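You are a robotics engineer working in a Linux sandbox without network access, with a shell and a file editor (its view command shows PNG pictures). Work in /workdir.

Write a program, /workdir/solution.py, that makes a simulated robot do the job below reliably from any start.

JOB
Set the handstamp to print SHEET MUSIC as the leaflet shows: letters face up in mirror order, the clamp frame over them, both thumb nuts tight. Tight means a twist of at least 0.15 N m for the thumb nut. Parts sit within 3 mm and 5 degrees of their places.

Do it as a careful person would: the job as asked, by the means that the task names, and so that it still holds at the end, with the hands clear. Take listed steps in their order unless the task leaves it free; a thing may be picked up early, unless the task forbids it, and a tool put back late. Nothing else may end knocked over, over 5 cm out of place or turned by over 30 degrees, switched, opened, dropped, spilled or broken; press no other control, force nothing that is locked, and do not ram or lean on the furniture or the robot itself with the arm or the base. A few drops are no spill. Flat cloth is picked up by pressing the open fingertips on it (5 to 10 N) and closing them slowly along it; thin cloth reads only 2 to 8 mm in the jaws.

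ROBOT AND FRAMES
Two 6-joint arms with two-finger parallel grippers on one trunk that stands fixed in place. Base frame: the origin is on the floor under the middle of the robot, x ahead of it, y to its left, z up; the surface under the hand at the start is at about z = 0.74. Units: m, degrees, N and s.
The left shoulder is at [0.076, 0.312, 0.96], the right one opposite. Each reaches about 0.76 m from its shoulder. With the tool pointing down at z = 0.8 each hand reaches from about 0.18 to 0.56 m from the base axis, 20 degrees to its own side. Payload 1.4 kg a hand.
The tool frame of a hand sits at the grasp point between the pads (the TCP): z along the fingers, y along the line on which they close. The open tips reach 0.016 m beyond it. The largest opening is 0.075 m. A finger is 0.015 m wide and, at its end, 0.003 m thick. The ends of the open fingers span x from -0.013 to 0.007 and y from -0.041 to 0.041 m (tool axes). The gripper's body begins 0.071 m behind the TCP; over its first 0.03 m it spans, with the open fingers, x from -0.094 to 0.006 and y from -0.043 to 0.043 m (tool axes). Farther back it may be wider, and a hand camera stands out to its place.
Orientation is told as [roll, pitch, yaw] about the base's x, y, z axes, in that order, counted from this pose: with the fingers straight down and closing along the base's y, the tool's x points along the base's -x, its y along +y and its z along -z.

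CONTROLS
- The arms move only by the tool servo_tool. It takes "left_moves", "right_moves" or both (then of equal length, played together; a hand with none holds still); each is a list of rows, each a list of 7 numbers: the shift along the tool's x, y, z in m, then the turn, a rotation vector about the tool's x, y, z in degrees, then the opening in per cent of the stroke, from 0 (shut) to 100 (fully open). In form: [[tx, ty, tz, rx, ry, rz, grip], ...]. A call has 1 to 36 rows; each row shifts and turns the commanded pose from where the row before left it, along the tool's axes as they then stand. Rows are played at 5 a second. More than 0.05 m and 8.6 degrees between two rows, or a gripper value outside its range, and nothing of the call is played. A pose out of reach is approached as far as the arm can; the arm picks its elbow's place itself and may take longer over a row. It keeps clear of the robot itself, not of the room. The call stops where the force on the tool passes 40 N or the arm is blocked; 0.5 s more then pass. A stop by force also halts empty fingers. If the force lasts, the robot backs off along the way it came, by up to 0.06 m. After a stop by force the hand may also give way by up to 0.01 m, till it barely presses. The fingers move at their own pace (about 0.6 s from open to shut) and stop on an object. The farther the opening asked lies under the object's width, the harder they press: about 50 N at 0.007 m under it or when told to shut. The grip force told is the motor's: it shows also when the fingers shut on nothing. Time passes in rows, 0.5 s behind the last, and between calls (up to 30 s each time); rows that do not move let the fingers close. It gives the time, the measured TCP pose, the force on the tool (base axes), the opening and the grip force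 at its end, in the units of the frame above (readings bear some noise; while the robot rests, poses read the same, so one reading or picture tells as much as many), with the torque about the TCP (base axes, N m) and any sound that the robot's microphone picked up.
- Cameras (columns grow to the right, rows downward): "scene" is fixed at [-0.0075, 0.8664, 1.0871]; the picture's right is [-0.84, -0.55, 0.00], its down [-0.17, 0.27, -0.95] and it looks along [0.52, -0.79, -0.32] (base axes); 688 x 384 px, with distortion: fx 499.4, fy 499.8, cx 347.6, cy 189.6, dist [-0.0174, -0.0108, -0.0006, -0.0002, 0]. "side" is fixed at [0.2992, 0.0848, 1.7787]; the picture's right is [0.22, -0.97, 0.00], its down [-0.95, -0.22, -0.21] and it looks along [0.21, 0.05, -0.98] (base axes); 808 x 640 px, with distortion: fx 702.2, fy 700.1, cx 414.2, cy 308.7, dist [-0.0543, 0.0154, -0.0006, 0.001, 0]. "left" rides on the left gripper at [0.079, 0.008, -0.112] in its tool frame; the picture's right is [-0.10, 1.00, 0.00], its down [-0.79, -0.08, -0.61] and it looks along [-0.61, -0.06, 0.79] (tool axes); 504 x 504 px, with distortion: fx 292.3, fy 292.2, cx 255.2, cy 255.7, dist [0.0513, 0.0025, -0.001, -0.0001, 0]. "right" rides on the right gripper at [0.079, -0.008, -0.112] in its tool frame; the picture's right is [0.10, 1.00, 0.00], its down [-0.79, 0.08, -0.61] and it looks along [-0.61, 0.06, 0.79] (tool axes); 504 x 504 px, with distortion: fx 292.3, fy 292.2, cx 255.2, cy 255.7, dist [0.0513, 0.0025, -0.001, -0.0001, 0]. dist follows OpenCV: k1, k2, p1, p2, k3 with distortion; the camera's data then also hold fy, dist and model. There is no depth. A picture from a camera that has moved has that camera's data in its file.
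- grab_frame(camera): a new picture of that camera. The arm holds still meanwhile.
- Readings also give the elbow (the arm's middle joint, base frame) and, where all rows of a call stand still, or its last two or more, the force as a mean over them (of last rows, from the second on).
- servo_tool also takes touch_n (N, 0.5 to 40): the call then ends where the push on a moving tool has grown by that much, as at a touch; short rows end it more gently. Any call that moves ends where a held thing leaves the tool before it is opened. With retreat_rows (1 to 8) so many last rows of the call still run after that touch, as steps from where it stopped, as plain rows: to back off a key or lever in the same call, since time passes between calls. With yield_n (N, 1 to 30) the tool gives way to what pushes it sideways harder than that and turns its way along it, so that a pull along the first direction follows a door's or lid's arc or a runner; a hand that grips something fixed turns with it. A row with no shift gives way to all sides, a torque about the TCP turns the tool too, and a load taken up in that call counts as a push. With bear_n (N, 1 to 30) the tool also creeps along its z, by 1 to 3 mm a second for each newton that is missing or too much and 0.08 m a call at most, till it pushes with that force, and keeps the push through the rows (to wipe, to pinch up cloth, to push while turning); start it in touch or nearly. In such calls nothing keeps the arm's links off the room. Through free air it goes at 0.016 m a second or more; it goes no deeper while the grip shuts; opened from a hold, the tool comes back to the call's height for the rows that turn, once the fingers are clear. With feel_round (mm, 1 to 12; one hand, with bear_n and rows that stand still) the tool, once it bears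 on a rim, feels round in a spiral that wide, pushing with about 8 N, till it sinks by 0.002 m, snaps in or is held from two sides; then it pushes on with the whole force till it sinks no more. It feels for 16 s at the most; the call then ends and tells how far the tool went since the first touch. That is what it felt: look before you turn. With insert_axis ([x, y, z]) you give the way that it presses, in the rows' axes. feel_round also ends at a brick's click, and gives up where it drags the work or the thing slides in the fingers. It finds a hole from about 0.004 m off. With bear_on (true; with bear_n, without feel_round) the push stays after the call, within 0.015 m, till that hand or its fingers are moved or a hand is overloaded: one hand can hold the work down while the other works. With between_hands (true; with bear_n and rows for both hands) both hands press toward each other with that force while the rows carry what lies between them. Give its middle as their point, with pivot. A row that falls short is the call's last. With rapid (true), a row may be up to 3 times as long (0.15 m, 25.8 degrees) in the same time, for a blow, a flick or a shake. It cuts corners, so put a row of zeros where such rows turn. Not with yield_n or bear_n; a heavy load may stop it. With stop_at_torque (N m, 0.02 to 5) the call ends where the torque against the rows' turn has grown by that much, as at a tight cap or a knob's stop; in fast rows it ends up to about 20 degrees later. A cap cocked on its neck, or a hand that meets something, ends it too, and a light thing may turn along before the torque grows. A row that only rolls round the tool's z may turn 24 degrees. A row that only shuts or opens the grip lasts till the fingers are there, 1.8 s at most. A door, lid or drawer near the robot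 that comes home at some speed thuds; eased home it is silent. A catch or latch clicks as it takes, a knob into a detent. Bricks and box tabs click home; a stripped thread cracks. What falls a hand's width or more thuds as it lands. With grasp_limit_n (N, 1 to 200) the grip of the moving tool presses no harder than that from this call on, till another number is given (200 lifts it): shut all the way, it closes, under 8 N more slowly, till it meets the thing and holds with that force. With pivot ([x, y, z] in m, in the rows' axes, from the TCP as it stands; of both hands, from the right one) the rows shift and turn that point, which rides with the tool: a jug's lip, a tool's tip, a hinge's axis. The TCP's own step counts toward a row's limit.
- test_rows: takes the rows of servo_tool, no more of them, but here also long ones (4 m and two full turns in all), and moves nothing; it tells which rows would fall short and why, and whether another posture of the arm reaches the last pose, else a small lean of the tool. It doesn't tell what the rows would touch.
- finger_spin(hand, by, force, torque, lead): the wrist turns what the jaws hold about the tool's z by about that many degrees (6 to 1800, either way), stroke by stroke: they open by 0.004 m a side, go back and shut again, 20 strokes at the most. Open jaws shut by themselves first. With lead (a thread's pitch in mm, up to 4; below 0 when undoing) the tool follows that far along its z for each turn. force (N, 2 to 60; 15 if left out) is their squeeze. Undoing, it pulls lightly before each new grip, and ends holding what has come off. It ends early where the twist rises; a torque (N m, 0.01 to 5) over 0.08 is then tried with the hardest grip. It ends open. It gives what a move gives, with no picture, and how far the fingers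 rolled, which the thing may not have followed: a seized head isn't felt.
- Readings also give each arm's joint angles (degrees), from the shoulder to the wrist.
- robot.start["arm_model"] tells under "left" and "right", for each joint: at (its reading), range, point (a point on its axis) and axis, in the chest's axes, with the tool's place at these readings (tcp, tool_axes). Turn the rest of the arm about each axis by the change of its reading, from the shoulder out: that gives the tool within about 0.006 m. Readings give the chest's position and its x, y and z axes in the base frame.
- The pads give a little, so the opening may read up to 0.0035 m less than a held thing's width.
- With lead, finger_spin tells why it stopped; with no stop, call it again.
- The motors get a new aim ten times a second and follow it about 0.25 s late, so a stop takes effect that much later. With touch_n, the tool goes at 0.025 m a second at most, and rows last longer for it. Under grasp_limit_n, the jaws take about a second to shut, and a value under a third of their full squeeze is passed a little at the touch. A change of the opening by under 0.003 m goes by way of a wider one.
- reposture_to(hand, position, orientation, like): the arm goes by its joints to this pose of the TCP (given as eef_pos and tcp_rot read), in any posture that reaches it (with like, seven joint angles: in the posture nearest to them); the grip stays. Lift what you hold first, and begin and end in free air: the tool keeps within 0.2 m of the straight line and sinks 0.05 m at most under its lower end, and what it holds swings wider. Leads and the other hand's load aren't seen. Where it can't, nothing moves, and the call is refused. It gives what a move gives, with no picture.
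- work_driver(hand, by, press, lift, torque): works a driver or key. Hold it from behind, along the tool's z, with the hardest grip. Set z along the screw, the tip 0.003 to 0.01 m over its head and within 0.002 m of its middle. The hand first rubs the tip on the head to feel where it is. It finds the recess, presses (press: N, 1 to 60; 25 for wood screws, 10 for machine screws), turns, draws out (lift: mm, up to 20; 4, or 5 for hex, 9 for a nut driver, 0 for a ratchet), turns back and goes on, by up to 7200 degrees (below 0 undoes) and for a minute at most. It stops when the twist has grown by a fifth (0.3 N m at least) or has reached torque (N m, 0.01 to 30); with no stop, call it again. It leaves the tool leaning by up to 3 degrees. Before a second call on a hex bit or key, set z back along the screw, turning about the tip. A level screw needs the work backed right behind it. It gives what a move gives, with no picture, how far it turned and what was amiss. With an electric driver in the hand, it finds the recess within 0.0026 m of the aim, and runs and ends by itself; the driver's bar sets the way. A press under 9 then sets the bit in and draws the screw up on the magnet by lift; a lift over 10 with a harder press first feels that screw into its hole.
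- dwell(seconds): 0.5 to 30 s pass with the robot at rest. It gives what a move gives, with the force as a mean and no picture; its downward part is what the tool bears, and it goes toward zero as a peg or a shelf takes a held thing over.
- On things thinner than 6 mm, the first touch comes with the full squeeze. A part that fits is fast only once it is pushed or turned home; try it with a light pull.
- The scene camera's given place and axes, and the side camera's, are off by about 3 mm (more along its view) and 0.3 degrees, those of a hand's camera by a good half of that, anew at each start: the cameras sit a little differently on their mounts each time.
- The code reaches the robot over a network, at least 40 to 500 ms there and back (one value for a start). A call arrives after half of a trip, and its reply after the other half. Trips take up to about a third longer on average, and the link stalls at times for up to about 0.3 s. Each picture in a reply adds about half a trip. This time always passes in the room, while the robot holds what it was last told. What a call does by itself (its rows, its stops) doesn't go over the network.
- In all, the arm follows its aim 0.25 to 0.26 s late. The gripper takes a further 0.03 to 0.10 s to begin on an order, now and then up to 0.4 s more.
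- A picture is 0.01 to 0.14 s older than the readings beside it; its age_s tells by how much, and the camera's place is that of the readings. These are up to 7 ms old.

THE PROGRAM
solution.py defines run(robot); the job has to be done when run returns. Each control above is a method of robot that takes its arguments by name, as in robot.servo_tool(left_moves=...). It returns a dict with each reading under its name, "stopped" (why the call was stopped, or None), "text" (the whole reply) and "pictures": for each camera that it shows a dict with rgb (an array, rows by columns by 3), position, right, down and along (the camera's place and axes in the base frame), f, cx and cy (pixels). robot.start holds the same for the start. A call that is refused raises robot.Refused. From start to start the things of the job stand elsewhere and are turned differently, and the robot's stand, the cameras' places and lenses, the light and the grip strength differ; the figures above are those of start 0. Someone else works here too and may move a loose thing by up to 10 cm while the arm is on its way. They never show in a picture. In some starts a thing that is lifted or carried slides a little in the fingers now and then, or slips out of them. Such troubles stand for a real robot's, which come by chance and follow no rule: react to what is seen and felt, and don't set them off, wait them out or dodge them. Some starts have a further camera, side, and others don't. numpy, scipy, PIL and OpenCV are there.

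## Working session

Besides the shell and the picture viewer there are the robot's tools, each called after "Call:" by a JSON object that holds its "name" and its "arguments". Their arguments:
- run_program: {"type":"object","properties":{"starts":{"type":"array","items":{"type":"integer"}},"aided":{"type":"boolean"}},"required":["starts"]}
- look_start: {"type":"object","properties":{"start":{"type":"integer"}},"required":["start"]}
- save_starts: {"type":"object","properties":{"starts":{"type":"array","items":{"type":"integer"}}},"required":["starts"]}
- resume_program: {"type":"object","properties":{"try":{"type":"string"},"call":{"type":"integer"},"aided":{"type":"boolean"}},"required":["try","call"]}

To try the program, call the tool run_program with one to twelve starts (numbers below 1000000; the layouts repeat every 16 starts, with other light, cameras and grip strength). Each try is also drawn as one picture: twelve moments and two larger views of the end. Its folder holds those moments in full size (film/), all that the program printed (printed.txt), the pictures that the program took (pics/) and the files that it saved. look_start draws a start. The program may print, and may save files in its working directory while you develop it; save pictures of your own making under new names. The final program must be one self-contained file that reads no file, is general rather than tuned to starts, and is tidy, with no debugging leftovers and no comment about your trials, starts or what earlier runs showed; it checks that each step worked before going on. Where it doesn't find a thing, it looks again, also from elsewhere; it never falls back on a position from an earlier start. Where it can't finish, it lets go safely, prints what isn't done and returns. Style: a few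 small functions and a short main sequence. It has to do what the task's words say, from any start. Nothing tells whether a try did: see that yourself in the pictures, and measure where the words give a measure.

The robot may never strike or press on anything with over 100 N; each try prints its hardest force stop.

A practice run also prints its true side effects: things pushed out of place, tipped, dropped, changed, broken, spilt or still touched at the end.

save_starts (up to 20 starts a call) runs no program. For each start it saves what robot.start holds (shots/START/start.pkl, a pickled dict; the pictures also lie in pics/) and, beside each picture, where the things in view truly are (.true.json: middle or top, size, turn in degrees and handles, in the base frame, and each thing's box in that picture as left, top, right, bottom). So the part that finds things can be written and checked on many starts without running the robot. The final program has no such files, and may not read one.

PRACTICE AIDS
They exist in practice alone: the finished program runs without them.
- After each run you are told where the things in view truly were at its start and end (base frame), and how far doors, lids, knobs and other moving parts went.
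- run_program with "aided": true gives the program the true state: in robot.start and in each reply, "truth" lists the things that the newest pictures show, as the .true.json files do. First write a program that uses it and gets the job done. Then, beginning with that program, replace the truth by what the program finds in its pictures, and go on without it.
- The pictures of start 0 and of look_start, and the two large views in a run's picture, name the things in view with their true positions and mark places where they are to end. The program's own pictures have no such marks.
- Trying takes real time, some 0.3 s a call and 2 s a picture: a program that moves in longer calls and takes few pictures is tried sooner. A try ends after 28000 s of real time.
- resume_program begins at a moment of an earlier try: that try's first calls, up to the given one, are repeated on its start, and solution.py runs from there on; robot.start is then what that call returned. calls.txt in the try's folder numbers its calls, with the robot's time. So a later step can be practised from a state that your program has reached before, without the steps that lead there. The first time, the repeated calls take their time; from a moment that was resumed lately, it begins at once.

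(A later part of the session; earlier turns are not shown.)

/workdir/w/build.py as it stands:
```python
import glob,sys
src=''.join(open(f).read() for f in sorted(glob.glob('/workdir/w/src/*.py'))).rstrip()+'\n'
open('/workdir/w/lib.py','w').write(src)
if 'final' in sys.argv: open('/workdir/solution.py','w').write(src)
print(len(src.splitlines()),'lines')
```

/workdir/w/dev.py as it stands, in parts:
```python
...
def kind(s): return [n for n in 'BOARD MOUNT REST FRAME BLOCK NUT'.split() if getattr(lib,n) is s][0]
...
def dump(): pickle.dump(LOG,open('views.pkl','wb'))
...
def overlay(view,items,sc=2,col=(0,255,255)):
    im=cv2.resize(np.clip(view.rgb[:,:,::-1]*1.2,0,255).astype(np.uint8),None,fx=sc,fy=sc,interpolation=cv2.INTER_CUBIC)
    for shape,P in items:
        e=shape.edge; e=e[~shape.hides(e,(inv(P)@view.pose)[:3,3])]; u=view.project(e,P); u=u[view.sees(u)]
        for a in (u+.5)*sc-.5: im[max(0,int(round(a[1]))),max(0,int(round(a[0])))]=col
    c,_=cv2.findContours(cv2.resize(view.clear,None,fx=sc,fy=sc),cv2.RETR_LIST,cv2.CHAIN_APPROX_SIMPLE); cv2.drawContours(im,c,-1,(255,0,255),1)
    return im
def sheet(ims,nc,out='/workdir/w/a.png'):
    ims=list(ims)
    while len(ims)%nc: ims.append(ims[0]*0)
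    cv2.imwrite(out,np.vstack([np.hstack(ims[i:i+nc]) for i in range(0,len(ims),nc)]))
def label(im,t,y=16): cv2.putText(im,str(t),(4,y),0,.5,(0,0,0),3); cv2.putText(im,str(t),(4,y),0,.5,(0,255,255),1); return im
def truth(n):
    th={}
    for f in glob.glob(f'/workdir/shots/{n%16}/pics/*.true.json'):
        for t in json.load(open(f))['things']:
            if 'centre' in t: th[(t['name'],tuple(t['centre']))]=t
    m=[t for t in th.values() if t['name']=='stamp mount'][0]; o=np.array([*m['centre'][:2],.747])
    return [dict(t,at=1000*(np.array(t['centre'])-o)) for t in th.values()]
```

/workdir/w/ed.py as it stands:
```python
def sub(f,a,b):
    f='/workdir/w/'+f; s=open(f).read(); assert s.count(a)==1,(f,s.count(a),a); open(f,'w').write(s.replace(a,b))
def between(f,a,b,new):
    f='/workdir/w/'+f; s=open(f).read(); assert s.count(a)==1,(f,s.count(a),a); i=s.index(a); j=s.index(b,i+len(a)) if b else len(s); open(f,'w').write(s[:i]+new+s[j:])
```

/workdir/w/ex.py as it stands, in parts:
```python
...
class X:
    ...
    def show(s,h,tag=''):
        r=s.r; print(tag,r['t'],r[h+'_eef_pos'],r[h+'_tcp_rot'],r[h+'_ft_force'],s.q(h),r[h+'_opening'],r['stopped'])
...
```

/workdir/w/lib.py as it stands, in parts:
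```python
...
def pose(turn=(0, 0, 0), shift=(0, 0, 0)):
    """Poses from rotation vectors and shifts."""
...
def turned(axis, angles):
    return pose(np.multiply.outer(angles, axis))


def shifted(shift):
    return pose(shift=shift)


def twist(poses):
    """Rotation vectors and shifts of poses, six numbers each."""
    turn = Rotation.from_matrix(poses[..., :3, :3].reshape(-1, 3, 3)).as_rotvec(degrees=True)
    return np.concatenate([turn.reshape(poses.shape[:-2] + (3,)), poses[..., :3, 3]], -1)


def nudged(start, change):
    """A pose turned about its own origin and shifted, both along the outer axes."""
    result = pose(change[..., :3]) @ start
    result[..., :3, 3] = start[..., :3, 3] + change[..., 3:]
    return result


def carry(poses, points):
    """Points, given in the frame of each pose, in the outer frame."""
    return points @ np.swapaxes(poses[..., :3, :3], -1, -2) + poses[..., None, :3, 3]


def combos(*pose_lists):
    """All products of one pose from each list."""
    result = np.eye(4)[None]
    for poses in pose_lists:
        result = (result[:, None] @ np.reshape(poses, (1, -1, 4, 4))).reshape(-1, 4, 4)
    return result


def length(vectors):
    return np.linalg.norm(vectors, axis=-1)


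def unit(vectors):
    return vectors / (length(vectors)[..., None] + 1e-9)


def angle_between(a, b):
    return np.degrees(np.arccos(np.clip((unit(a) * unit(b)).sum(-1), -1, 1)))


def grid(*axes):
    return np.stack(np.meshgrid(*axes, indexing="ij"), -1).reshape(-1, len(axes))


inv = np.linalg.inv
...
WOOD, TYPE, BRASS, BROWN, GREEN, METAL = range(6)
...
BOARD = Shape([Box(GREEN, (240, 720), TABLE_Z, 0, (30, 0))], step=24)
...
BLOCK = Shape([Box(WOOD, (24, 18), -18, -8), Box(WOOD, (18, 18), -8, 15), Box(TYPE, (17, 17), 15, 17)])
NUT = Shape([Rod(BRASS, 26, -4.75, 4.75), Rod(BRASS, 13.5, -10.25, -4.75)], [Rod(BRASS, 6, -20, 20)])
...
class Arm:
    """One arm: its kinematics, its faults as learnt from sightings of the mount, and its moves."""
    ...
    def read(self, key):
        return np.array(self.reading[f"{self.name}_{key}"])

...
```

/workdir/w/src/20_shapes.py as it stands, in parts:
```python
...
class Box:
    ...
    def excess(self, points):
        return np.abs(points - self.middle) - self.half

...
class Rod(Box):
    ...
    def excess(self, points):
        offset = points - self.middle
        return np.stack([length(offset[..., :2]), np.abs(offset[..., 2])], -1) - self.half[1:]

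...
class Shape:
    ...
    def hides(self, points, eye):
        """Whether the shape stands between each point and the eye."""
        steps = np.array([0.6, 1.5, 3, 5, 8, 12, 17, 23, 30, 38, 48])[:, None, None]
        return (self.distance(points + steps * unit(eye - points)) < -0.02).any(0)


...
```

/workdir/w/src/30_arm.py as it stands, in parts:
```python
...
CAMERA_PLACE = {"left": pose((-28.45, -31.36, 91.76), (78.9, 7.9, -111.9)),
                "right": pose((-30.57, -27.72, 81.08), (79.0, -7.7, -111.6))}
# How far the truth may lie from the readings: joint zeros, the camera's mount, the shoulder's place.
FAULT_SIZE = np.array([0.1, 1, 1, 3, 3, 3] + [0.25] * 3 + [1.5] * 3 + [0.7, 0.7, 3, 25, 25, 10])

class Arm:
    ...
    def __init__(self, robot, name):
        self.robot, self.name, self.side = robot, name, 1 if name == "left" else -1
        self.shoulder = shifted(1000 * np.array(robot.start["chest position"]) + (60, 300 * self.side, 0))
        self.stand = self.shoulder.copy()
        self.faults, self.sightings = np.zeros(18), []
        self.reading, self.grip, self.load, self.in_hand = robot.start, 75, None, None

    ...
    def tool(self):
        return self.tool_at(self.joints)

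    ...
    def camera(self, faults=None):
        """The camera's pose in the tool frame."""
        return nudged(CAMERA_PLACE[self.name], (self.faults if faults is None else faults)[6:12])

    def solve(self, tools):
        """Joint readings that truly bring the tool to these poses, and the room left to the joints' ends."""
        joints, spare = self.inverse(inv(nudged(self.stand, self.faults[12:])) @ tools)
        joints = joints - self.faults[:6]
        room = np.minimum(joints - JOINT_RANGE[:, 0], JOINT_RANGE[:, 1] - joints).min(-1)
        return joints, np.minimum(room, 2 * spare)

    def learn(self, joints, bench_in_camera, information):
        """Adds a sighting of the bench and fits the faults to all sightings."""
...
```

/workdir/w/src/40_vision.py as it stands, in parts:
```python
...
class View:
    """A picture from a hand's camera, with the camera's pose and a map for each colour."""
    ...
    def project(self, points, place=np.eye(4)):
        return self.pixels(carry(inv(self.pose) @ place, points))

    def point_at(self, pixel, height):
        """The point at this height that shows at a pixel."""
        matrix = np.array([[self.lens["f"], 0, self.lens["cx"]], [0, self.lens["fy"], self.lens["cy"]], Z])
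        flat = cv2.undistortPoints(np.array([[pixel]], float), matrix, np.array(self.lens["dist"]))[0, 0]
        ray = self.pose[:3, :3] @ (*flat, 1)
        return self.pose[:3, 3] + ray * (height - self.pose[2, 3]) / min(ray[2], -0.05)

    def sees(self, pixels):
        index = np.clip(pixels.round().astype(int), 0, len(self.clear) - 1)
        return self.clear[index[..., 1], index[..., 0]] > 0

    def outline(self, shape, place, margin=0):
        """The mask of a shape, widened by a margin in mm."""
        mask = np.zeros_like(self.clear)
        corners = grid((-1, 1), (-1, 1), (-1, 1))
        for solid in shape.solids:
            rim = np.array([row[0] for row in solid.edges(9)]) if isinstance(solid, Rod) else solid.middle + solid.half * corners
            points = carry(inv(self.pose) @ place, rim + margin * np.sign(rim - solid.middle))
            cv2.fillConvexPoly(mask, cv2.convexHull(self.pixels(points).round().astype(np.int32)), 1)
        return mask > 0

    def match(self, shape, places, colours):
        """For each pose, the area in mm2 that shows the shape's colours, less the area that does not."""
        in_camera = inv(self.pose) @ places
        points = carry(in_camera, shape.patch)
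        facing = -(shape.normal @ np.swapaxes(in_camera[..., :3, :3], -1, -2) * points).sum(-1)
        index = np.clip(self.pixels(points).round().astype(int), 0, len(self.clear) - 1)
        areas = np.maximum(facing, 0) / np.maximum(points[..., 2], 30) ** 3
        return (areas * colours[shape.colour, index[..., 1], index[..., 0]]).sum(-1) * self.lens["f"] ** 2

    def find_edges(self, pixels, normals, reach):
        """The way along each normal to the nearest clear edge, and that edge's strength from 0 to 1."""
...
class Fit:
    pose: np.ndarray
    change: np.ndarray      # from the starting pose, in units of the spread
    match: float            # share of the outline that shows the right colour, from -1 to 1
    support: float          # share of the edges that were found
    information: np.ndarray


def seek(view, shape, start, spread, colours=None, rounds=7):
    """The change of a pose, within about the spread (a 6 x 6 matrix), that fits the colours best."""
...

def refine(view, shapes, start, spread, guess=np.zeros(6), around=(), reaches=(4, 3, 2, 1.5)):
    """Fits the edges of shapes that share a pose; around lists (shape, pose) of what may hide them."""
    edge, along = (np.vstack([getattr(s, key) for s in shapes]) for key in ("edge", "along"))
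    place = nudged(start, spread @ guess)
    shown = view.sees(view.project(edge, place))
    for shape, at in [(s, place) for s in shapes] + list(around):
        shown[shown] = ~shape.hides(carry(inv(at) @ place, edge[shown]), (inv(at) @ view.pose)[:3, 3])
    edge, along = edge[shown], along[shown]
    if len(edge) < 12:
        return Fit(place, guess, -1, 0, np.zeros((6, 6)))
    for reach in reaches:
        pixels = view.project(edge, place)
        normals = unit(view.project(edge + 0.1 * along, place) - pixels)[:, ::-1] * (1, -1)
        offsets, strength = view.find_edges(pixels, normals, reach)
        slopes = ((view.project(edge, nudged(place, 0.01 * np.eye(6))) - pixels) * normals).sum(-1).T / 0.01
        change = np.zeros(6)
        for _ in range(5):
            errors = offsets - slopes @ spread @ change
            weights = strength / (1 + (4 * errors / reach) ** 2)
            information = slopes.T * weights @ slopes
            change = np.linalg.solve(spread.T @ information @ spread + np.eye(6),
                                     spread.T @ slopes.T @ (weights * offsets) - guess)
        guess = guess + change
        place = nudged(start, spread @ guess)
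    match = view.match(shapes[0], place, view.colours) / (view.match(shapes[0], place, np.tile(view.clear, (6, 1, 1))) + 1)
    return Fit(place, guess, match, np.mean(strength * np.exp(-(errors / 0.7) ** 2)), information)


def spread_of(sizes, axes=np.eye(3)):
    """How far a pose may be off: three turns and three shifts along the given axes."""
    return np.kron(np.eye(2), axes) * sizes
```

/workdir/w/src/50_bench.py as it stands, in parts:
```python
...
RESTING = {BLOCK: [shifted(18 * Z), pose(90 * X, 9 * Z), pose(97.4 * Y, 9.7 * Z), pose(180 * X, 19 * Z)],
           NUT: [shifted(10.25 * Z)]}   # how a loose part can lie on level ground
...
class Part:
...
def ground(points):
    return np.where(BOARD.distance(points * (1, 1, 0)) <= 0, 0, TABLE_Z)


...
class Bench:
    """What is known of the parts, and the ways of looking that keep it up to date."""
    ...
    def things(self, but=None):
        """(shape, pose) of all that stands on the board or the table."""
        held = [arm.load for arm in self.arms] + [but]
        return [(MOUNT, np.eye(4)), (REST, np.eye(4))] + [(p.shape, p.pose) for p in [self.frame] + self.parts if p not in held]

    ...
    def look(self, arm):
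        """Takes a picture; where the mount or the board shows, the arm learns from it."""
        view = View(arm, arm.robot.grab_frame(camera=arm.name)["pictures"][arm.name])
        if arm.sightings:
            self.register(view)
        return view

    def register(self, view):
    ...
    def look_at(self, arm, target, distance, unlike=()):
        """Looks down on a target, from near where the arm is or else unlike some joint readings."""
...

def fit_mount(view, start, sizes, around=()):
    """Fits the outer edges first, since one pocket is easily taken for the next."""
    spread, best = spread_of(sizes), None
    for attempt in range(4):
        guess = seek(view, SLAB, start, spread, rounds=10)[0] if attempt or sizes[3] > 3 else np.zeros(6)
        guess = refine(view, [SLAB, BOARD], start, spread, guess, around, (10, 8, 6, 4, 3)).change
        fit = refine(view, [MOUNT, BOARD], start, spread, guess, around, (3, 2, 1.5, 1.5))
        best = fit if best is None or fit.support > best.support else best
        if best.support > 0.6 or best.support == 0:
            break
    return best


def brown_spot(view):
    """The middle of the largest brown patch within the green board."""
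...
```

```bash
cd /workdir/w; python3 - <<'E'
from ed import *
between('src/40_vision.py','def refine(','def spread_of','''def fit_edges(view, edge, along, start, spread, change, reaches):
    """Draws points on edges to the edges in the picture, seeking less far each time."""
    place = nudged(start, spread @ change)
    for reach in reaches:
        pixels = view.project(edge, place)
        normals = unit(view.project(edge + 0.1 * along, place) - pixels)[:, ::-1] * (1, -1)
        offsets, strength = view.find_edges(pixels, normals, reach)
        slopes = ((view.project(edge, nudged(place, 0.01 * np.eye(6))) - pixels) * normals).sum(-1).T / 0.01
        step = np.zeros(6)
        for _ in range(5):
            errors = offsets - slopes @ spread @ step
            weights = strength / (1 + (4 * errors / reach) ** 2)
            information = slopes.T * weights @ slopes
            step = np.linalg.solve(spread.T @ information @ spread + np.eye(6),
                                   spread.T @ slopes.T @ (weights * offsets) - change)
        change = change + step
        place = nudged(start, spread @ change)
    return Fit(place, change, np.mean(strength * np.exp(-(errors / 0.7) ** 2)), information)


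def refine(view, shapes, start, spread, change=np.zeros(6), around=(), reaches=(4, 3, 2, 1.5)):
    """Fits the visible edges of shapes that share a pose; around lists (shape, pose) of what may hide them."""
    edge, along = (np.vstack([getattr(s, key) for s in shapes]) for key in ("edge", "along"))
    place = nudged(start, spread @ change)
    shown = view.shows(carry(place, edge), [(s, place) for s in shapes] + list(around))
    if shown.sum() < 12:
        return Fit(place, change, 0, np.zeros((6, 6)))
    return fit_edges(view, edge[shown], along[shown], start, spread, change, reaches)


def find_fingertips(view):
    """Where the camera sits on the hand, as a change of its drawn place; from the open fingers' outline."""
    corners = np.array([(7, 51.9, -30), (7, 44.5, -12.4), (7, 39.7, 14.5), (6.3, 37.3, 14.5), (-5.4, 37.5, 16), (-30, 38.5, -10)])
    pieces = [(a + (b - a) * t, unit(b - a)) for a, b, count in zip(corners, corners[1:], (10, 14, 3, 5, 14))
              for t in np.arange(1, count + 1) / (count + 1)]
    edge, along = np.moveaxis(np.vstack([pieces, np.multiply(pieces, (1, -1, 1))]), 1, 0)
    drawn = CAMERA_PLACE[view.arm.name]
    fit = fit_edges(view, edge, along, view.pose @ inv(drawn), spread_of([0.4] * 3 + [5] * 3), np.zeros(6), (10, 8, 5, 3, 2, 1.5))
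    return twist(inv(drawn) @ inv(fit.pose) @ view.pose)


''')
between('src/40_vision.py','    match: float','    support','')
sub('src/40_vision.py','''    def outline(self''','''    def shows(self, points, around):
        """Whether points are in the picture and hidden neither by the hand nor by any (shape, pose)."""
        shown = self.sees(self.project(points))
        for shape, place in around:
            local, eye = carry(inv(place), points), (inv(place) @ self.pose)[:3, 3]
            near = shown & (length(local) < shape.radius + 50)
            shown[near] = ~shape.hides(local[near], eye)
        return shown

    def outline(self''')
sub('src/40_vision.py','''"""For each pose, the area in mm2 that''','''"""For each pose, the area in pixels that''')
sub('src/30_arm.py','[0.25] * 3 + [1.5] * 3','[0.15] * 3 + [0.3] * 3')
sub('src/30_arm.py','self.faults, self.sightings = np.zeros(18), []','self.faults, self.sightings, self.camera_shifts = np.zeros(18), [], []')
sub('src/30_arm.py','''        return nudged(CAMERA_PLACE[self.name], (self.faults if faults is None else faults)[6:12])''',
'''        measured = np.median(self.camera_shifts or [np.zeros(6)], 0) + (self.faults if faults is None else faults)[6:12]
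        return CAMERA_PLACE[self.name] @ pose(measured[:3], measured[3:])''')
sub('src/50_bench.py','''        if arm.sightings:
            self.register(view)''','''        if len(arm.camera_shifts) < 9 and arm.grip == 75:
            arm.camera_shifts.append(find_fingertips(view))
            view.pose = arm.tool @ arm.camera()
        if arm.sightings:
            self.register(view)''')
sub('src/50_bench.py','''

def fit_mount(''','''
    def unexplained(self, view, but=None):
        """The colour maps without what is known to stand there."""
        known = [view.outline(shape, place, 3) for shape, place in self.things(but)]
        return view.colours * ~np.any(known, 0)

    def notice(self, view):
        """Forgets loose parts that are gone from their places and adds those that newly show."""
        for part in [p for p in self.parts if not p.done and p is not view.arm.load]:
            others = self.things(part)
            if view.shows(carry(part.pose, part.shape.edge[::7]), others).mean() > 0.9:
                if (view.colours[[WOOD, TYPE, BRASS]].max(0) > 0.5)[view.outline(part.shape, part.pose)].mean() < 0.1:
                    self.parts.remove(part)
        colours = self.unexplained(view)
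        for pixel in blobs(view, colours):
            if colours[[WOOD, BRASS], pixel[1], pixel[0]].max() > 0:
                part = fit_loose(view, pixel, colours, self.things())
                if part and all(length(part.at - other.at) > 16 for other in self.parts):
                    self.parts.append(part)
                    colours = colours * ~view.outline(part.shape, part.pose, 3)

    def survey(self, centre=(0, 0, 0), radius=600, enough=lambda: False):
        """Looks over the table, from the centre outward, until all is seen or enough has been found."""
        unseen = grid(np.arange(-270, 211, 40), np.arange(-440, 441, 40), (10.0,))
        unseen = unseen[length(unseen - centre) < radius]
        for arm in sorted(self.arms, key=lambda a: length(a.tool[:3, 3] - centre)):
            while not enough() and (own := unseen[arm.side * (unseen[:, 1] - self.midline) >= 0]).size:
                first = own[length(own - centre).argmin()]
                target = own[length((own - first) * (1.5, 1, 1)) < 200].mean(0)
                view = self.look_at(arm, target, 200) or self.look_at(arm, target, 280)
                seen = length(unseen - target) < 45
                if view:
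                    self.notice(view)
                    seen |= plain_in(view, unseen)
                unseen = unseen[~seen]

    @property
    def midline(self):
        return np.mean([arm.stand[1, 3] for arm in self.arms])


def plain_in(view, points):
    """Whether parts at these points would show whole, near enough and from high enough."""
    rays = view.pose[:3, 3] - points
    around = points[:, None] + 25 * np.vstack([np.eye(3), -np.eye(3)])
    return view.sees(view.project(around)).all(-1) & (length(rays) < 430) & (angle_between(rays, Z) < 48)


def blobs(view, colours):
    """Pixels in the thick of wooden or brass patches within the work area, the thickest first."""
    depth = cv2.distanceTransform((colours[[WOOD, BRASS]].max(0) > 0.3).astype(np.uint8), cv2.DIST_L2, 5)
    found = []
    while depth.max() > 1.9 and len(found) < 30:
        pixel = np.unravel_index(depth.argmax(), depth.shape)[::-1]
        point, thick = view.point_at(pixel, 8), depth.max()
        scale = view.lens["f"] / length(point - view.pose[:3, 3])
        cv2.circle(depth, tuple(map(int, pixel)), int(max(2 * thick, 10 * scale)), 0, -1)
        if 2.5 < thick / scale < 20 and -330 < point[0] < 235 and abs(point[1]) < 520 and scale > 0.55:
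            found.append(pixel)
    return found


def fit_loose(view, pixel, colours, around):
    """The part, lying in one of its ways, that best explains the picture about a pixel."""
    ways = [(shape, rest) for shape, rests in RESTING.items() for rest in rests
            if (shape is NUT) == (colours[BRASS, pixel[1], pixel[0]] > 0)]
    point, found = view.point_at(pixel, 8), []
    for shape, rest in ways:
        spots = shifted(grid(*[np.arange(-16, 17, 4)] * 2, (0,)) + point * (1, 1, 0))
        spots[:, 2, 3] = ground(spots[:, :3, 3])
        places = combos(spots, turned(Z, np.arange(0, 360 if shape is BLOCK else 1, 20)), rest)
        best = places[view.match(shape, places, colours).argmax()]
        for start in nudged(best, np.outer(RIVAL_TURNS[upright(rest)] if shape is BLOCK else [0], np.eye(6)[2])):
            fit = fit_resting(view, shape, start, colours, around)
            found.append((view.match(shape, fit.pose, colours), fit.support, Part(shape, fit.pose)))
    most = max(max(area for area, _, _ in found), 1)
    area, support, part = max(found, key=lambda f: f[0] / most + f[1])
    whole = view.match(part.shape, part.pose, np.ones_like(colours))
    part.support, part.share = support, area / whole
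    return part if area > 0.3 * whole and support > 0.25 else None


def fit_resting(view, shape, start, colours, around, doubt=5):
    """Fits a part that rests on the ground; a nut may lean on the board's edge."""
    leans = shape is NUT and abs(BOARD.solids[0].excess(start[:3, 3])[:2].max()) < 16
    tilt = 25 if leans else 0.7
    spread = spread_of([tilt, tilt, 12 if shape is BLOCK else 0.1, doubt, doubt, 2])
    return refine(view, [shape], start, spread, seek(view, shape, start, spread, colours)[0], around, (3, 2, 1.5, 1.5))


def upright(place):
    return bool(place[2, 2] > 0.8)


RIVAL_TURNS = {True: [0, 90], False: [0, 180]}


def fit_mount(''')
E
python3 build.py; cat > t18.py <<'E'
from dev import *
def pics(f):
    log=pickle.load(open(f'/workdir/runs/{f}/log.pkl','rb')); return log[0][1],[(e[1],e[2],e[3]['pictures'][e[1]]) for e in log if e[0]=='pic']
st,P=pics('005_start0')
class R: start=st
b=Bench(R)
for h,r,p in P:
    arm=b.arms[h=='right']; arm.reading=r; view=View(arm,p)
    if len(arm.camera_shifts)<9: arm.camera_shifts.append(find_fingertips(view)); view.pose=arm.tool@arm.camera()
    if not arm.sightings:
        fit = fit_mount(view, shifted(brown_spot(view) * (1, 1, 0)), [3, 3, 20, 25, 25, 12])
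        level = pose(twist(fit.pose)[:3] * Z, fit.pose[:3, 3] * (1, 1, 0))
        for other in b.arms: other.stand = other.stand if other.sightings else inv(level) @ other.stand
        arm.learn(view.joints, inv(view.pose) @ fit.pose, fit.information / 4)
    else: b.register(view)
for a in b.arms: print(a.faults,np.median(a.camera_shifts,0),np.std(a.camera_shifts,0))
T=truth(0); ims=[]; Vs=[]
for h,r,p in pics('007_start0')[1]:
    arm=b.arms[h=='right']; arm.reading=r; view=View(arm,p); b.parts=[]; b.register(view); t0=time.time(); b.notice(view)
    print('--',h,round(view.bench.support,2),twist(view.bench.pose),round(time.time()-t0,1))
    for q in b.parts:
        t=min(T,key=lambda t:length(t['at']-q.at)); yaw=np.degrees(np.arctan2(q.pose[1,0],q.pose[0,0]))
        print(kind(q.shape),t['name'][:9],q.at-t['at'],'tilt',angle_between(q.pose[:3,2],Z).round(),t['tilt'],'yaw',round((yaw-t['yaw']-90+90)%180-90),round(q.support,2),round(q.share,2),round(length(q.at-view.pose[:3,3])))
        Vs.append((view,q,t))
    ims.append(overlay(view,[(q.shape,q.pose) for q in b.parts]+[(BOARD,view.bench.pose)],1)[:340])
sheet(ims[:20],4)
for v,q,t in Vs: v.arm=None; q.shape=kind(q.shape)
pickle.dump(Vs,open('Vs.pkl','wb'))
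E
OMP_NUM_THREADS=1 python3 t18.py
```

```text
776 lines
[ -0.     0.28   0.5   -0.15   1.55  -3.48   0.11   0.02  -0.01   0.05   0.17  -0.39   0.34  -0.36   2.83 -14.13 -33.18   2.63] [-0.06  0.14  0.04 -0.55  1.59  1.  ] [0.03 0.02 0.03 0.04 0.05 0.05]
[ -0.     0.05  -0.54  -3.8   -1.6   -3.57  -0.03   0.16   0.03   0.12  -0.03  -0.11  -0.58   0.45  -3.9  -48.24   6.57   4.09] [-0.07 -0.03 -0.04  0.57 -1.75 -0.62] [0.02 0.03 0.04 0.07 0.08 0.06]
-- left 0.73 [ 0.06 -1.39 -0.09  1.07 -2.37 -2.97] 0.9
BLOCK letter t  [-2.38  1.26 -2.03] tilt 0.0 0 yaw 0 0.68 0.42 200
-- left 0.72 [ 0.01 -0.19  0.22  1.1   1.58 -1.18] 4.5
BLOCK letter t  [ 0.71  2.72 -1.69] tilt 1.0 0 yaw -1 0.61 0.77 198
BLOCK letter s  [-0.01  3.48 -0.63] tilt 1.0 0 yaw -1 0.73 0.84 261
NUT thumb nut [0.53 1.38 1.2 ] tilt 0.0 0 yaw -61 0.6 0.8 241
BLOCK letter e  [-1.09  3.77  0.71] tilt 0.0 0 yaw -75 0.51 0.83 479
BLOCK letter h  [-3.41  2.41  0.31] tilt 0.0 0 yaw 7 0.68 0.79 508
-- left 0.66 [-0.04  0.08  0.08 -0.8  -0.12 -0.68] 2.5
BLOCK letter t  [-0.63  1.09 -1.11] tilt 0.0 0 yaw -1 0.6 0.5 194
BLOCK letter s  [-0.53  1.78 -0.89] tilt 0.0 0 yaw -1 0.72 0.63 260
-- left 0.66 [ 0.14  0.36 -0.14 -1.07  1.65  0.57] 2.5
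BLOCK letter s  [-0.69 -1.06 -0.47] tilt 1.0 0 yaw 0 0.73 0.8 196
BLOCK letter t  [-0.98  0.26  0.26] tilt 0.0 0 yaw 1 0.61 0.77 283
NUT thumb nut [-1.64 -0.89  2.67] tilt 0.0 0 yaw -61 0.64 0.62 371
-- left 0.62 [ 0.19  0.17 -0.07 -0.51  0.22 -0.34] 3.8
BLOCK letter t  [ 0.48 -1.15 -1.57] tilt 0.0 0 yaw 0 0.58 0.74 208
BLOCK letter s  [ 0.82  0.48 -0.69] tilt 1.0 0 yaw 0 0.71 0.77 196
BLOCK letter e  [ 12.36 -11.57  -4.59] tilt 0.0 0 yaw 30 0.52 0.67 498
NUT thumb nut [ 16.21 -11.09  -4.07] tilt 3.0 0 yaw 52 0.67 0.43 524
-- left 0.64 [ 0.13 -0.23  0.06 -2.22  0.6   1.62] 2.3
BLOCK letter s  [-2.29  2.63 -1.37] tilt 0.0 0 yaw 0 0.64 0.48 197
BLOCK letter i  [-3.12  3.92 -0.49] tilt 97.0 97 yaw 0 0.73 0.45 320
-- left 0.94 [ 0.02 -0.09 -0.12  0.26  1.71  0.52] 2.1
BLOCK letter h  [1.22 2.44 0.36] tilt 1.0 0 yaw 1 0.76 0.68 187
BLOCK letter e  [ 0.24  2.46 -1.14] tilt 0.0 0 yaw 0 0.67 0.48 174
-- left 0.95 [ 0.23 -0.11 -0.01 -0.02  0.62  0.73] 2.4
BLOCK letter e  [ 1.87  2.51 -0.49] tilt 1.0 0 yaw 1 0.67 0.68 169
BLOCK letter h  [ 3.37  2.25 -0.69] tilt 0.0 0 yaw 1 0.76 0.78 194
-- left 0.9 [ 0.22 -0.23 -0.2   1.79  0.32  1.33] 2.4
BLOCK letter h  [3.3  1.86 0.67] tilt 1.0 0 yaw 0 0.63 0.64 193
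-- left 0.69 [-0.22  0.04 -0.11  0.48 -0.28 -0.73] 6.2
BLOCK letter i  [-0.57  1.86 -0.41] tilt 98.0 97 yaw -5 0.71 0.92 197
BLOCK letter s  [-0.17  1.63  0.46] tilt 0.0 0 yaw 0 0.76 0.81 330
-- left 0.64 [ 0.03  0.08  0.01  0.14  1.11 -0.04] 6.1
BLOCK letter m  [ 2.06  3.37 -0.99] tilt 91.0 90 yaw -31 0.71 0.87 223
BLOCK letter i  [ 0.64  1.75 -0.71] tilt 98.0 97 yaw -3 0.63 0.74 202
BLOCK letter e  [2.09 1.73 0.49] tilt 0.0 0 yaw 0 0.68 0.87 347
BLOCK letter h  [ 5.74  1.07 -0.3 ] tilt 0.0 0 yaw 1 0.68 0.83 414
-- left 0.68 [-0.01  0.01  0.13 -1.22  0.03 -0.26] 1.7
BLOCK letter i  [-2.06  0.29 -0.44] tilt 97.0 97 yaw -3 0.7 0.8 203
BLOCK letter m  [-1.35  1.56 -0.61] tilt 90.0 90 yaw -30 0.79 0.77 245
-- left 0.75 [ 0.16  0.02 -0.02  0.15 -0.8  -1.17] 1.6
BLOCK letter e  [ 0.49  0.27 -0.7 ] tilt 1.0 0 yaw 1 0.77 0.86 186
BLOCK letter h  [0.54 1.01 0.22] tilt 0.0 0 yaw 0 0.8 0.85 227
-- left 0.92 [ 0.25  0.04 -0.15 -0.54  0.27 -0.51] 1.7
BLOCK letter e  [ 1.6  1.  -0.4] tilt 0.0 0 yaw 0 0.65 0.73 192
BLOCK letter h  [ 2.88  0.55 -1.33] tilt 0.0 0 yaw 1 0.68 0.8 233
-- left 0.99 [ 0.04 -0.1   0.02  0.81  2.03 -0.25] 1.8
BLOCK letter e  [ 1.19  3.94 -1.26] tilt 1.0 0 yaw 1 0.71 0.71 195
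BLOCK letter h  [ 1.97  3.22 -0.77] tilt 0.0 0 yaw 1 0.66 0.72 203
-- left 0.99 [ 0.04 -0.08  0.05  1.3   2.08 -0.03] 3.1
BLOCK letter e  [ 1.46  3.33 -1.71] tilt 0.0 0 yaw 1 0.67 0.55 233
BLOCK letter m  [ 0.6   2.8  -0.26] tilt 90.0 90 yaw -30 0.88 0.63 314
BLOCK letter i  [-0.37  2.34 -1.39] tilt 97.0 97 yaw -4 0.76 0.45 283
-- left 0.89 [ 0.08 -0.23 -0.15 -3.24  0.68  2.26] 8.1
BLOCK letter m  [-0.77  1.2   0.61] tilt 90.0 90 yaw -31 0.7 0.88 202
BLOCK letter i  [-1.37 -0.72 -1.41] tilt 98.0 97 yaw -2 0.72 0.77 239
BLOCK letter s  [-2.03  0.27  0.93] tilt 0.0 0 yaw 0 0.67 0.68 365
-- left 0.85 [-0.02  0.13 -0.05 -1.34 -0.14 -0.05] 1.4
BLOCK letter m  [-1.37  3.01 -1.24] tilt 90.0 90 yaw -30 0.8 0.83 207
BLOCK letter i  [-2.1   0.87 -1.11] tilt 97.0 97 yaw 0 0.75 0.32 161
-- right 0.86 [-0.2  -0.   -0.1  -0.83 -1.12  0.93] 2.4
BLOCK letter c  [ 1.1  -4.71 -2.41] tilt 0.0 0 yaw 1 0.68 0.61 146
BLOCK letter s  [ 0.89 -5.71 -2.29] tilt 1.0 0 yaw 0 0.62 0.64 167
BLOCK letter u  [ 1.2  -5.84 -1.36] tilt 1.0 0 yaw 0 0.71 0.79 198
-- right 0.61 [-0.3   0.15  0.17 -1.34 -1.28 -2.01] 2.2
BLOCK letter u  [ 2.38 -1.74 -1.91] tilt 1.0 0 yaw 2 0.63 0.79 197
BLOCK letter c  [ 0.12 -0.99 -1.12] tilt 0.0 0 yaw 0 0.62 0.73 171
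BLOCK letter s  [ 1.59 -1.24 -2.77] tilt 1.0 0 yaw 1 0.62 0.74 164
-- right 0.62 [-0.    0.12  0.03  0.5   0.09 -1.72] 3.0
BLOCK letter u  [ 0.21 -3.02 -1.22] tilt 1.0 0 yaw -1 0.68 0.57 193
BLOCK letter c  [ 0.28 -2.11 -1.69] tilt 0.0 0 yaw 0 0.65 0.41 239
BLOCK letter e  [ 0.05 -4.85 -0.43] tilt 1.0 0 yaw -1 0.73 0.67 312
BLOCK letter s  [ 0.04 -3.03 -0.59] tilt 1.0 0 yaw 0 0.73 0.4 211
NUT thumb nut [-0.24 -5.21  1.8 ] tilt 2.0 0 yaw 52 0.64 0.62 353
-- right 0.85 [-0.08  0.12  0.07 -0.46 -1.62 -1.86] 2.3
BLOCK letter u  [ 0.52 -2.34 -1.81] tilt 0.0 0 yaw 1 0.67 0.77 237
BLOCK letter s  [-0.16 -1.15 -1.14] tilt 1.0 0 yaw 0 0.7 0.68 200
BLOCK letter c  [ 0.01 -1.26 -2.1 ] tilt 1.0 0 yaw 1 0.72 0.56 189
-- right 0.75 [-0.23 -0.05  0.11 -0.38  1.38 -0.72] 2.1
BLOCK letter c  [ 1.23  1.61 -0.65] tilt 0.0 0 yaw 0 0.6 0.75 211
BLOCK letter s  [ 1.12  0.99 -0.32] tilt 1.0 0 yaw 0 0.64 0.7 187
BLOCK letter u  [0.89 0.09 1.29] tilt 0.0 0 yaw 1 0.64 0.52 193
-- right 0.65 [-0.26 -0.14  0.27 -1.45  0.7  -1.92] 4.0
BLOCK letter s  [ 0.02 -0.42 -0.74] tilt 0.0 0 yaw 0 0.58 0.7 189
BLOCK letter u  [ 0.43 -0.63 -0.35] tilt 1.0 0 yaw 0 0.67 0.52 182
BLOCK letter e  [-0.54 -0.32 -0.15] tilt 0.0 0 yaw 0 0.65 0.76 290
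BLOCK letter c  [ 0.05  0.44 -1.19] tilt 1.0 0 yaw 0 0.63 0.49 214
NUT thumb nut [-0.56 -0.91  2.54] tilt 1.0 0 yaw 52 0.61 0.6 335
NUT thumb nut [-0.04 -3.33  3.1 ] tilt 0.0 0 yaw -61 0.71 0.34 360
-- right 0.94 [-0.09 -0.01 -0.17  1.43 -2.41 -1.49] 4.7
BLOCK letter e  [ 1.78 -2.17 -2.59] tilt 0.0 0 yaw 2 0.61 0.47 186
BLOCK letter s  [ 0.62 -3.21 -1.27] tilt 0.0 0 yaw -1 0.64 0.66 218
BLOCK letter c  [ 0.87 -3.05 -0.59] tilt 1.0 0 yaw 0 0.72 0.63 197
BLOCK letter u  [ 0.76 -4.12 -1.72] tilt 0.0 0 yaw 0 0.65 0.73 251
-- right 0.7 [-0.29  0.02  0.11 -1.2  -0.28 -1.49] 4.3
BLOCK letter u  [ 1.58 -1.57 -0.76] tilt 1.0 0 yaw 1 0.62 0.83 234
BLOCK letter s  [ 1.02 -1.12 -1.68] tilt 0.0 0 yaw 1 0.63 0.77 193
BLOCK letter c  [ 1.53 -0.57 -1.99] tilt 1.0 0 yaw 1 0.67 0.73 193
BLOCK letter e  [-0.49 -0.43  0.2 ] tilt 0.0 0 yaw -2 0.7 0.61 236
-- right 0.9 [ 0.02  0.09  0.05 -0.39  0.28 -0.74] 4.4
BLOCK letter s  [ 0.48  0.41 -2.08] tilt 1.0 0 yaw 0 0.55 0.76 169
BLOCK letter c  [ 0.56  1.01 -1.91] tilt 1.0 0 yaw 0 0.62 0.5 195
BLOCK letter e  [-0.43 -1.11  0.  ] tilt 0.0 0 yaw 0 0.68 0.76 274
NUT thumb nut [-0.61 -1.16  2.24] tilt 0.0 0 yaw 52 0.63 0.68 322
NUT thumb nut [-0.94 -0.48  2.39] tilt 0.0 0 yaw -61 0.59 0.46 340
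-- right 0.81 [-0.22  0.09 -0.08 -0.61  0.46 -0.8 ] 1.2
NUT thumb nut [ 0.31 -0.01  1.36] tilt 6.0 0 yaw 52 0.53 0.88 227
BLOCK letter e  [ 0.03  0.15 -0.93] tilt 0.0 0 yaw -1 0.64 0.67 200
-- right 0.77 [-0.05  0.19 -0.08  0.84 -1.    0.42] 2.2
BLOCK letter c  [ 2.06 -1.58 -1.41] tilt 0.0 0 yaw 0 0.76 0.59 163
BLOCK letter e  [ 2.92 -0.44 -0.82] tilt 1.0 0 yaw -1 0.65 0.85 194
NUT thumb nut [-2.94 -3.48  3.01] tilt 64.0 0 yaw 42 0.4 0.54 236
-- right 0.63 [ 0.05 -0.67 -0.03  5.13  3.09  5.38] 1.2
BLOCK letter e  [6.25 6.51 3.21] tilt 1.0 0 yaw 0 0.64 0.78 199
NUT thumb nut [15.13 16.05 -3.58] tilt 5.0 0 yaw 52 0.67 0.95 257
-- right 0.18 [-0.41 -0.14 -0.29  7.38  5.2  15.88] 2.4
BLOCK thumb nut [-17.04  13.31  12.6 ] tilt 0.0 0 yaw -35 0.29 0.78 191
NUT thumb nut [46.14 56.93 -2.31] tilt 0.0 0 yaw 52 0.35 0.95 256
-- right 0.65 [-0.15 -0.14  0.08 -0.52  0.02 -0.91] 3.6
NUT thumb nut [-0.21 -1.32  1.28] tilt 0.0 0 yaw -61 0.45 0.71 216
-- right 0.58 [-0.02 -0.43  0.29 -1.64 -0.82 -1.17] 3.2
NUT thumb nut [-1.29 -1.8   1.31] tilt 0.0 0 yaw -61 0.52 0.77 199
BLOCK letter t  [-1.79 -0.31 -2.36] tilt 1.0 0 yaw -1 0.65 0.59 203
-- right 0.67 [-0.06  0.34 -0.09 -0.07 -1.17  0.87] 3.1
NUT thumb nut [-0.75  1.72  0.98] tilt 0.0 0 yaw -61 0.41 0.75 198
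BLOCK letter t  [-0.43  1.19 -0.15] tilt 0.0 0 yaw -2 0.64 0.76 280
BLOCK letter s  [-1.12  4.85 -0.48] tilt 0.0 0 yaw 7 0.51 0.75 364
```

```bash
cd /workdir/w; cat > t19.py <<'E'
from dev import *
log=pickle.load(open('/workdir/runs/007_start0/log.pkl','rb'))
for e in [e for e in log if e[0]=='pic'][-6:-2]:
    a=Arm(Fake,e[1]); a.reading=e[2]; print(a.joints,a.read('joint angles'),a.read('ft_force'),e[2]['stopped'])
Vs=pickle.load(open('Vs.pkl','rb')); G={}
g=grid(np.arange(9,-9.01,-.1),np.arange(9,-9.01,-.1),(19.,))
for v,q,t in Vs:
    if q.shape!='BLOCK' or t['tilt'] or 'letter' not in t['name'] or length(q.at-v.pose[:3,3])>215 or angle_between(v.pose[:3,3]-q.at,Z)>40: continue
    P=q.pose; yaw=np.degrees(np.arctan2(P[1,0],P[0,0]))
    if abs((yaw-t['yaw']-90+180)%360-180)>90: P=P@turned(Z,180)
    u=v.project(g,P).reshape(181,181,2).astype(np.float32)
    G.setdefault(t['name'][7],[]).append(cv2.remap(v.rgb,u,None,cv2.INTER_CUBIC))
ims=[]
for k,l in G.items():
    im=cv2.resize(np.mean(l,0)[:,:,::-1],None,fx=2,fy=2); im=np.clip(im*255/np.percentile(im,95),0,255).astype(np.uint8)
    for a in range(-8,9,2):
        c=int(181-a*20); im[c,::4]=(255,0,0); im[::4,c]=(255,0,0)
    ims.append(label(im,f'{k} {len(l)}'))
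sheet(ims,3)
E
OMP_NUM_THREADS=1 python3 t19.py
```

```text
[22.72 64.86 43.25 50.26 81.85 32.18] [22.7 64.8  0.  43.3 50.2 81.9 32.2] [8.  3.1 0.8] None
[ 30.5   66.2   36.21  57.2   88.48 -44.18] [ 30.5  66.2   0.   36.2  57.2  88.5 -44.2] [-2.2 -2.4  2.3] None
[ 27.41  69.97  37.72  45.25  78.81 -46.54] [ 27.4  70.    0.   37.7  45.3  78.8 -46.6] [-8.7 -5.   0.8] None
[ 43.72  37.9   90.86  45.83  88.25 111.44] [ 43.7  37.9   0.   90.8  45.9  88.3 111.5] [-5.2 -4.7  1.3] None
```

View /workdir/w/a.png

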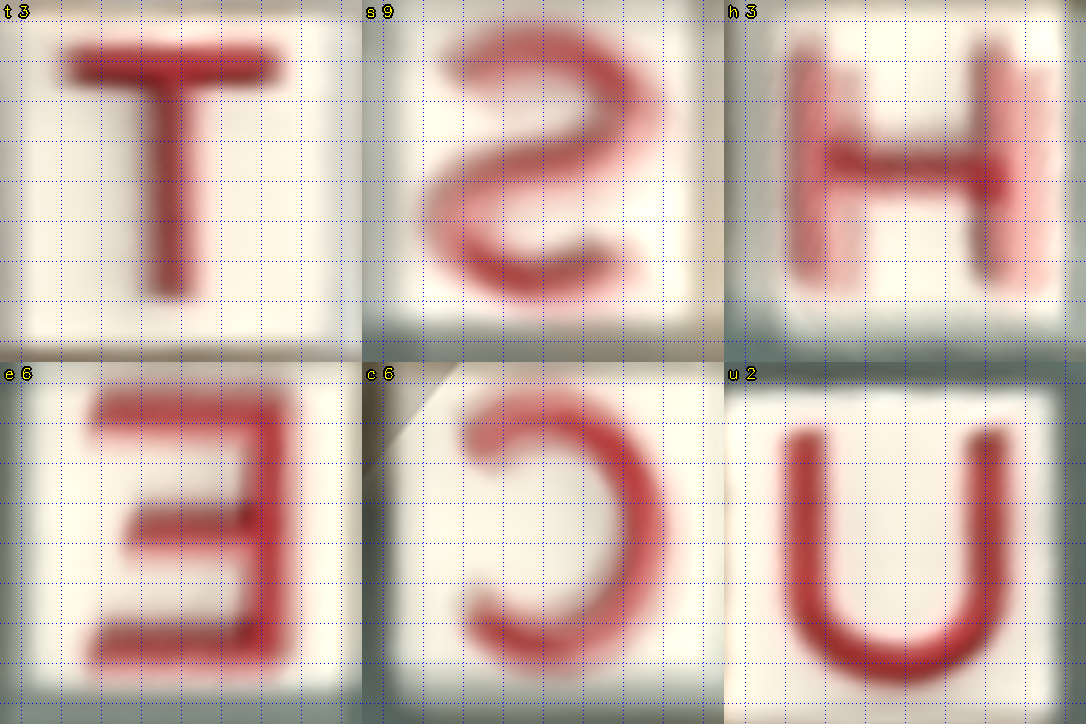

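```bash
cd /workdir/w; cat >> dev.py <<'E'
def zoom(view,items,at,mm=32,size=330):
    u=view.project(np.array([at],float))[0]; S=size/2/(mm*292/length(at-view.pose[:3,3]))
    im=cv2.warpAffine(np.clip(view.rgb[:,:,::-1]*1.15,0,255).astype(np.uint8),np.array([[S,0,size/2-S*u[0]],[0,S,size/2-S*u[1]]]),(size,size),flags=cv2.INTER_CUBIC)
    for shape,P in items:
        e=carry(P,shape.edge); e=e[view.shows(e,items)]
        for a in (view.project(e)-u)*S+size/2:
            if abs(a).max()<2000: cv2.circle(im,tuple(a.round().astype(int).tolist()),1,(255,0,0),-1)
    return im
E
cat > t20.py <<'E'
from dev import *
Vs=pickle.load(open('Vs.pkl','rb')); ims=[]
for v,q,t in Vs:
    if q.shape=='BLOCK' and length(q.at-v.pose[:3,3])<205 and t['name'][7] in 'hti': ims.append(label(zoom(v,[(BLOCK,q.pose)],q.at),f'{q.support:.2f}'))
ims=ims[:12]
log=pickle.load(open('/workdir/runs/007_start0/log.pkl','rb'))
for e in [e for e in log if e[0]=='pic'][-6:-3]: ims.append(cv2.resize(e[3]['pictures'][e[1]]['rgb'][:,:,::-1],(330,330)))
sheet(ims,5)
E
OMP_NUM_THREADS=1 python3 t20.py
```

```text
(no output)
```

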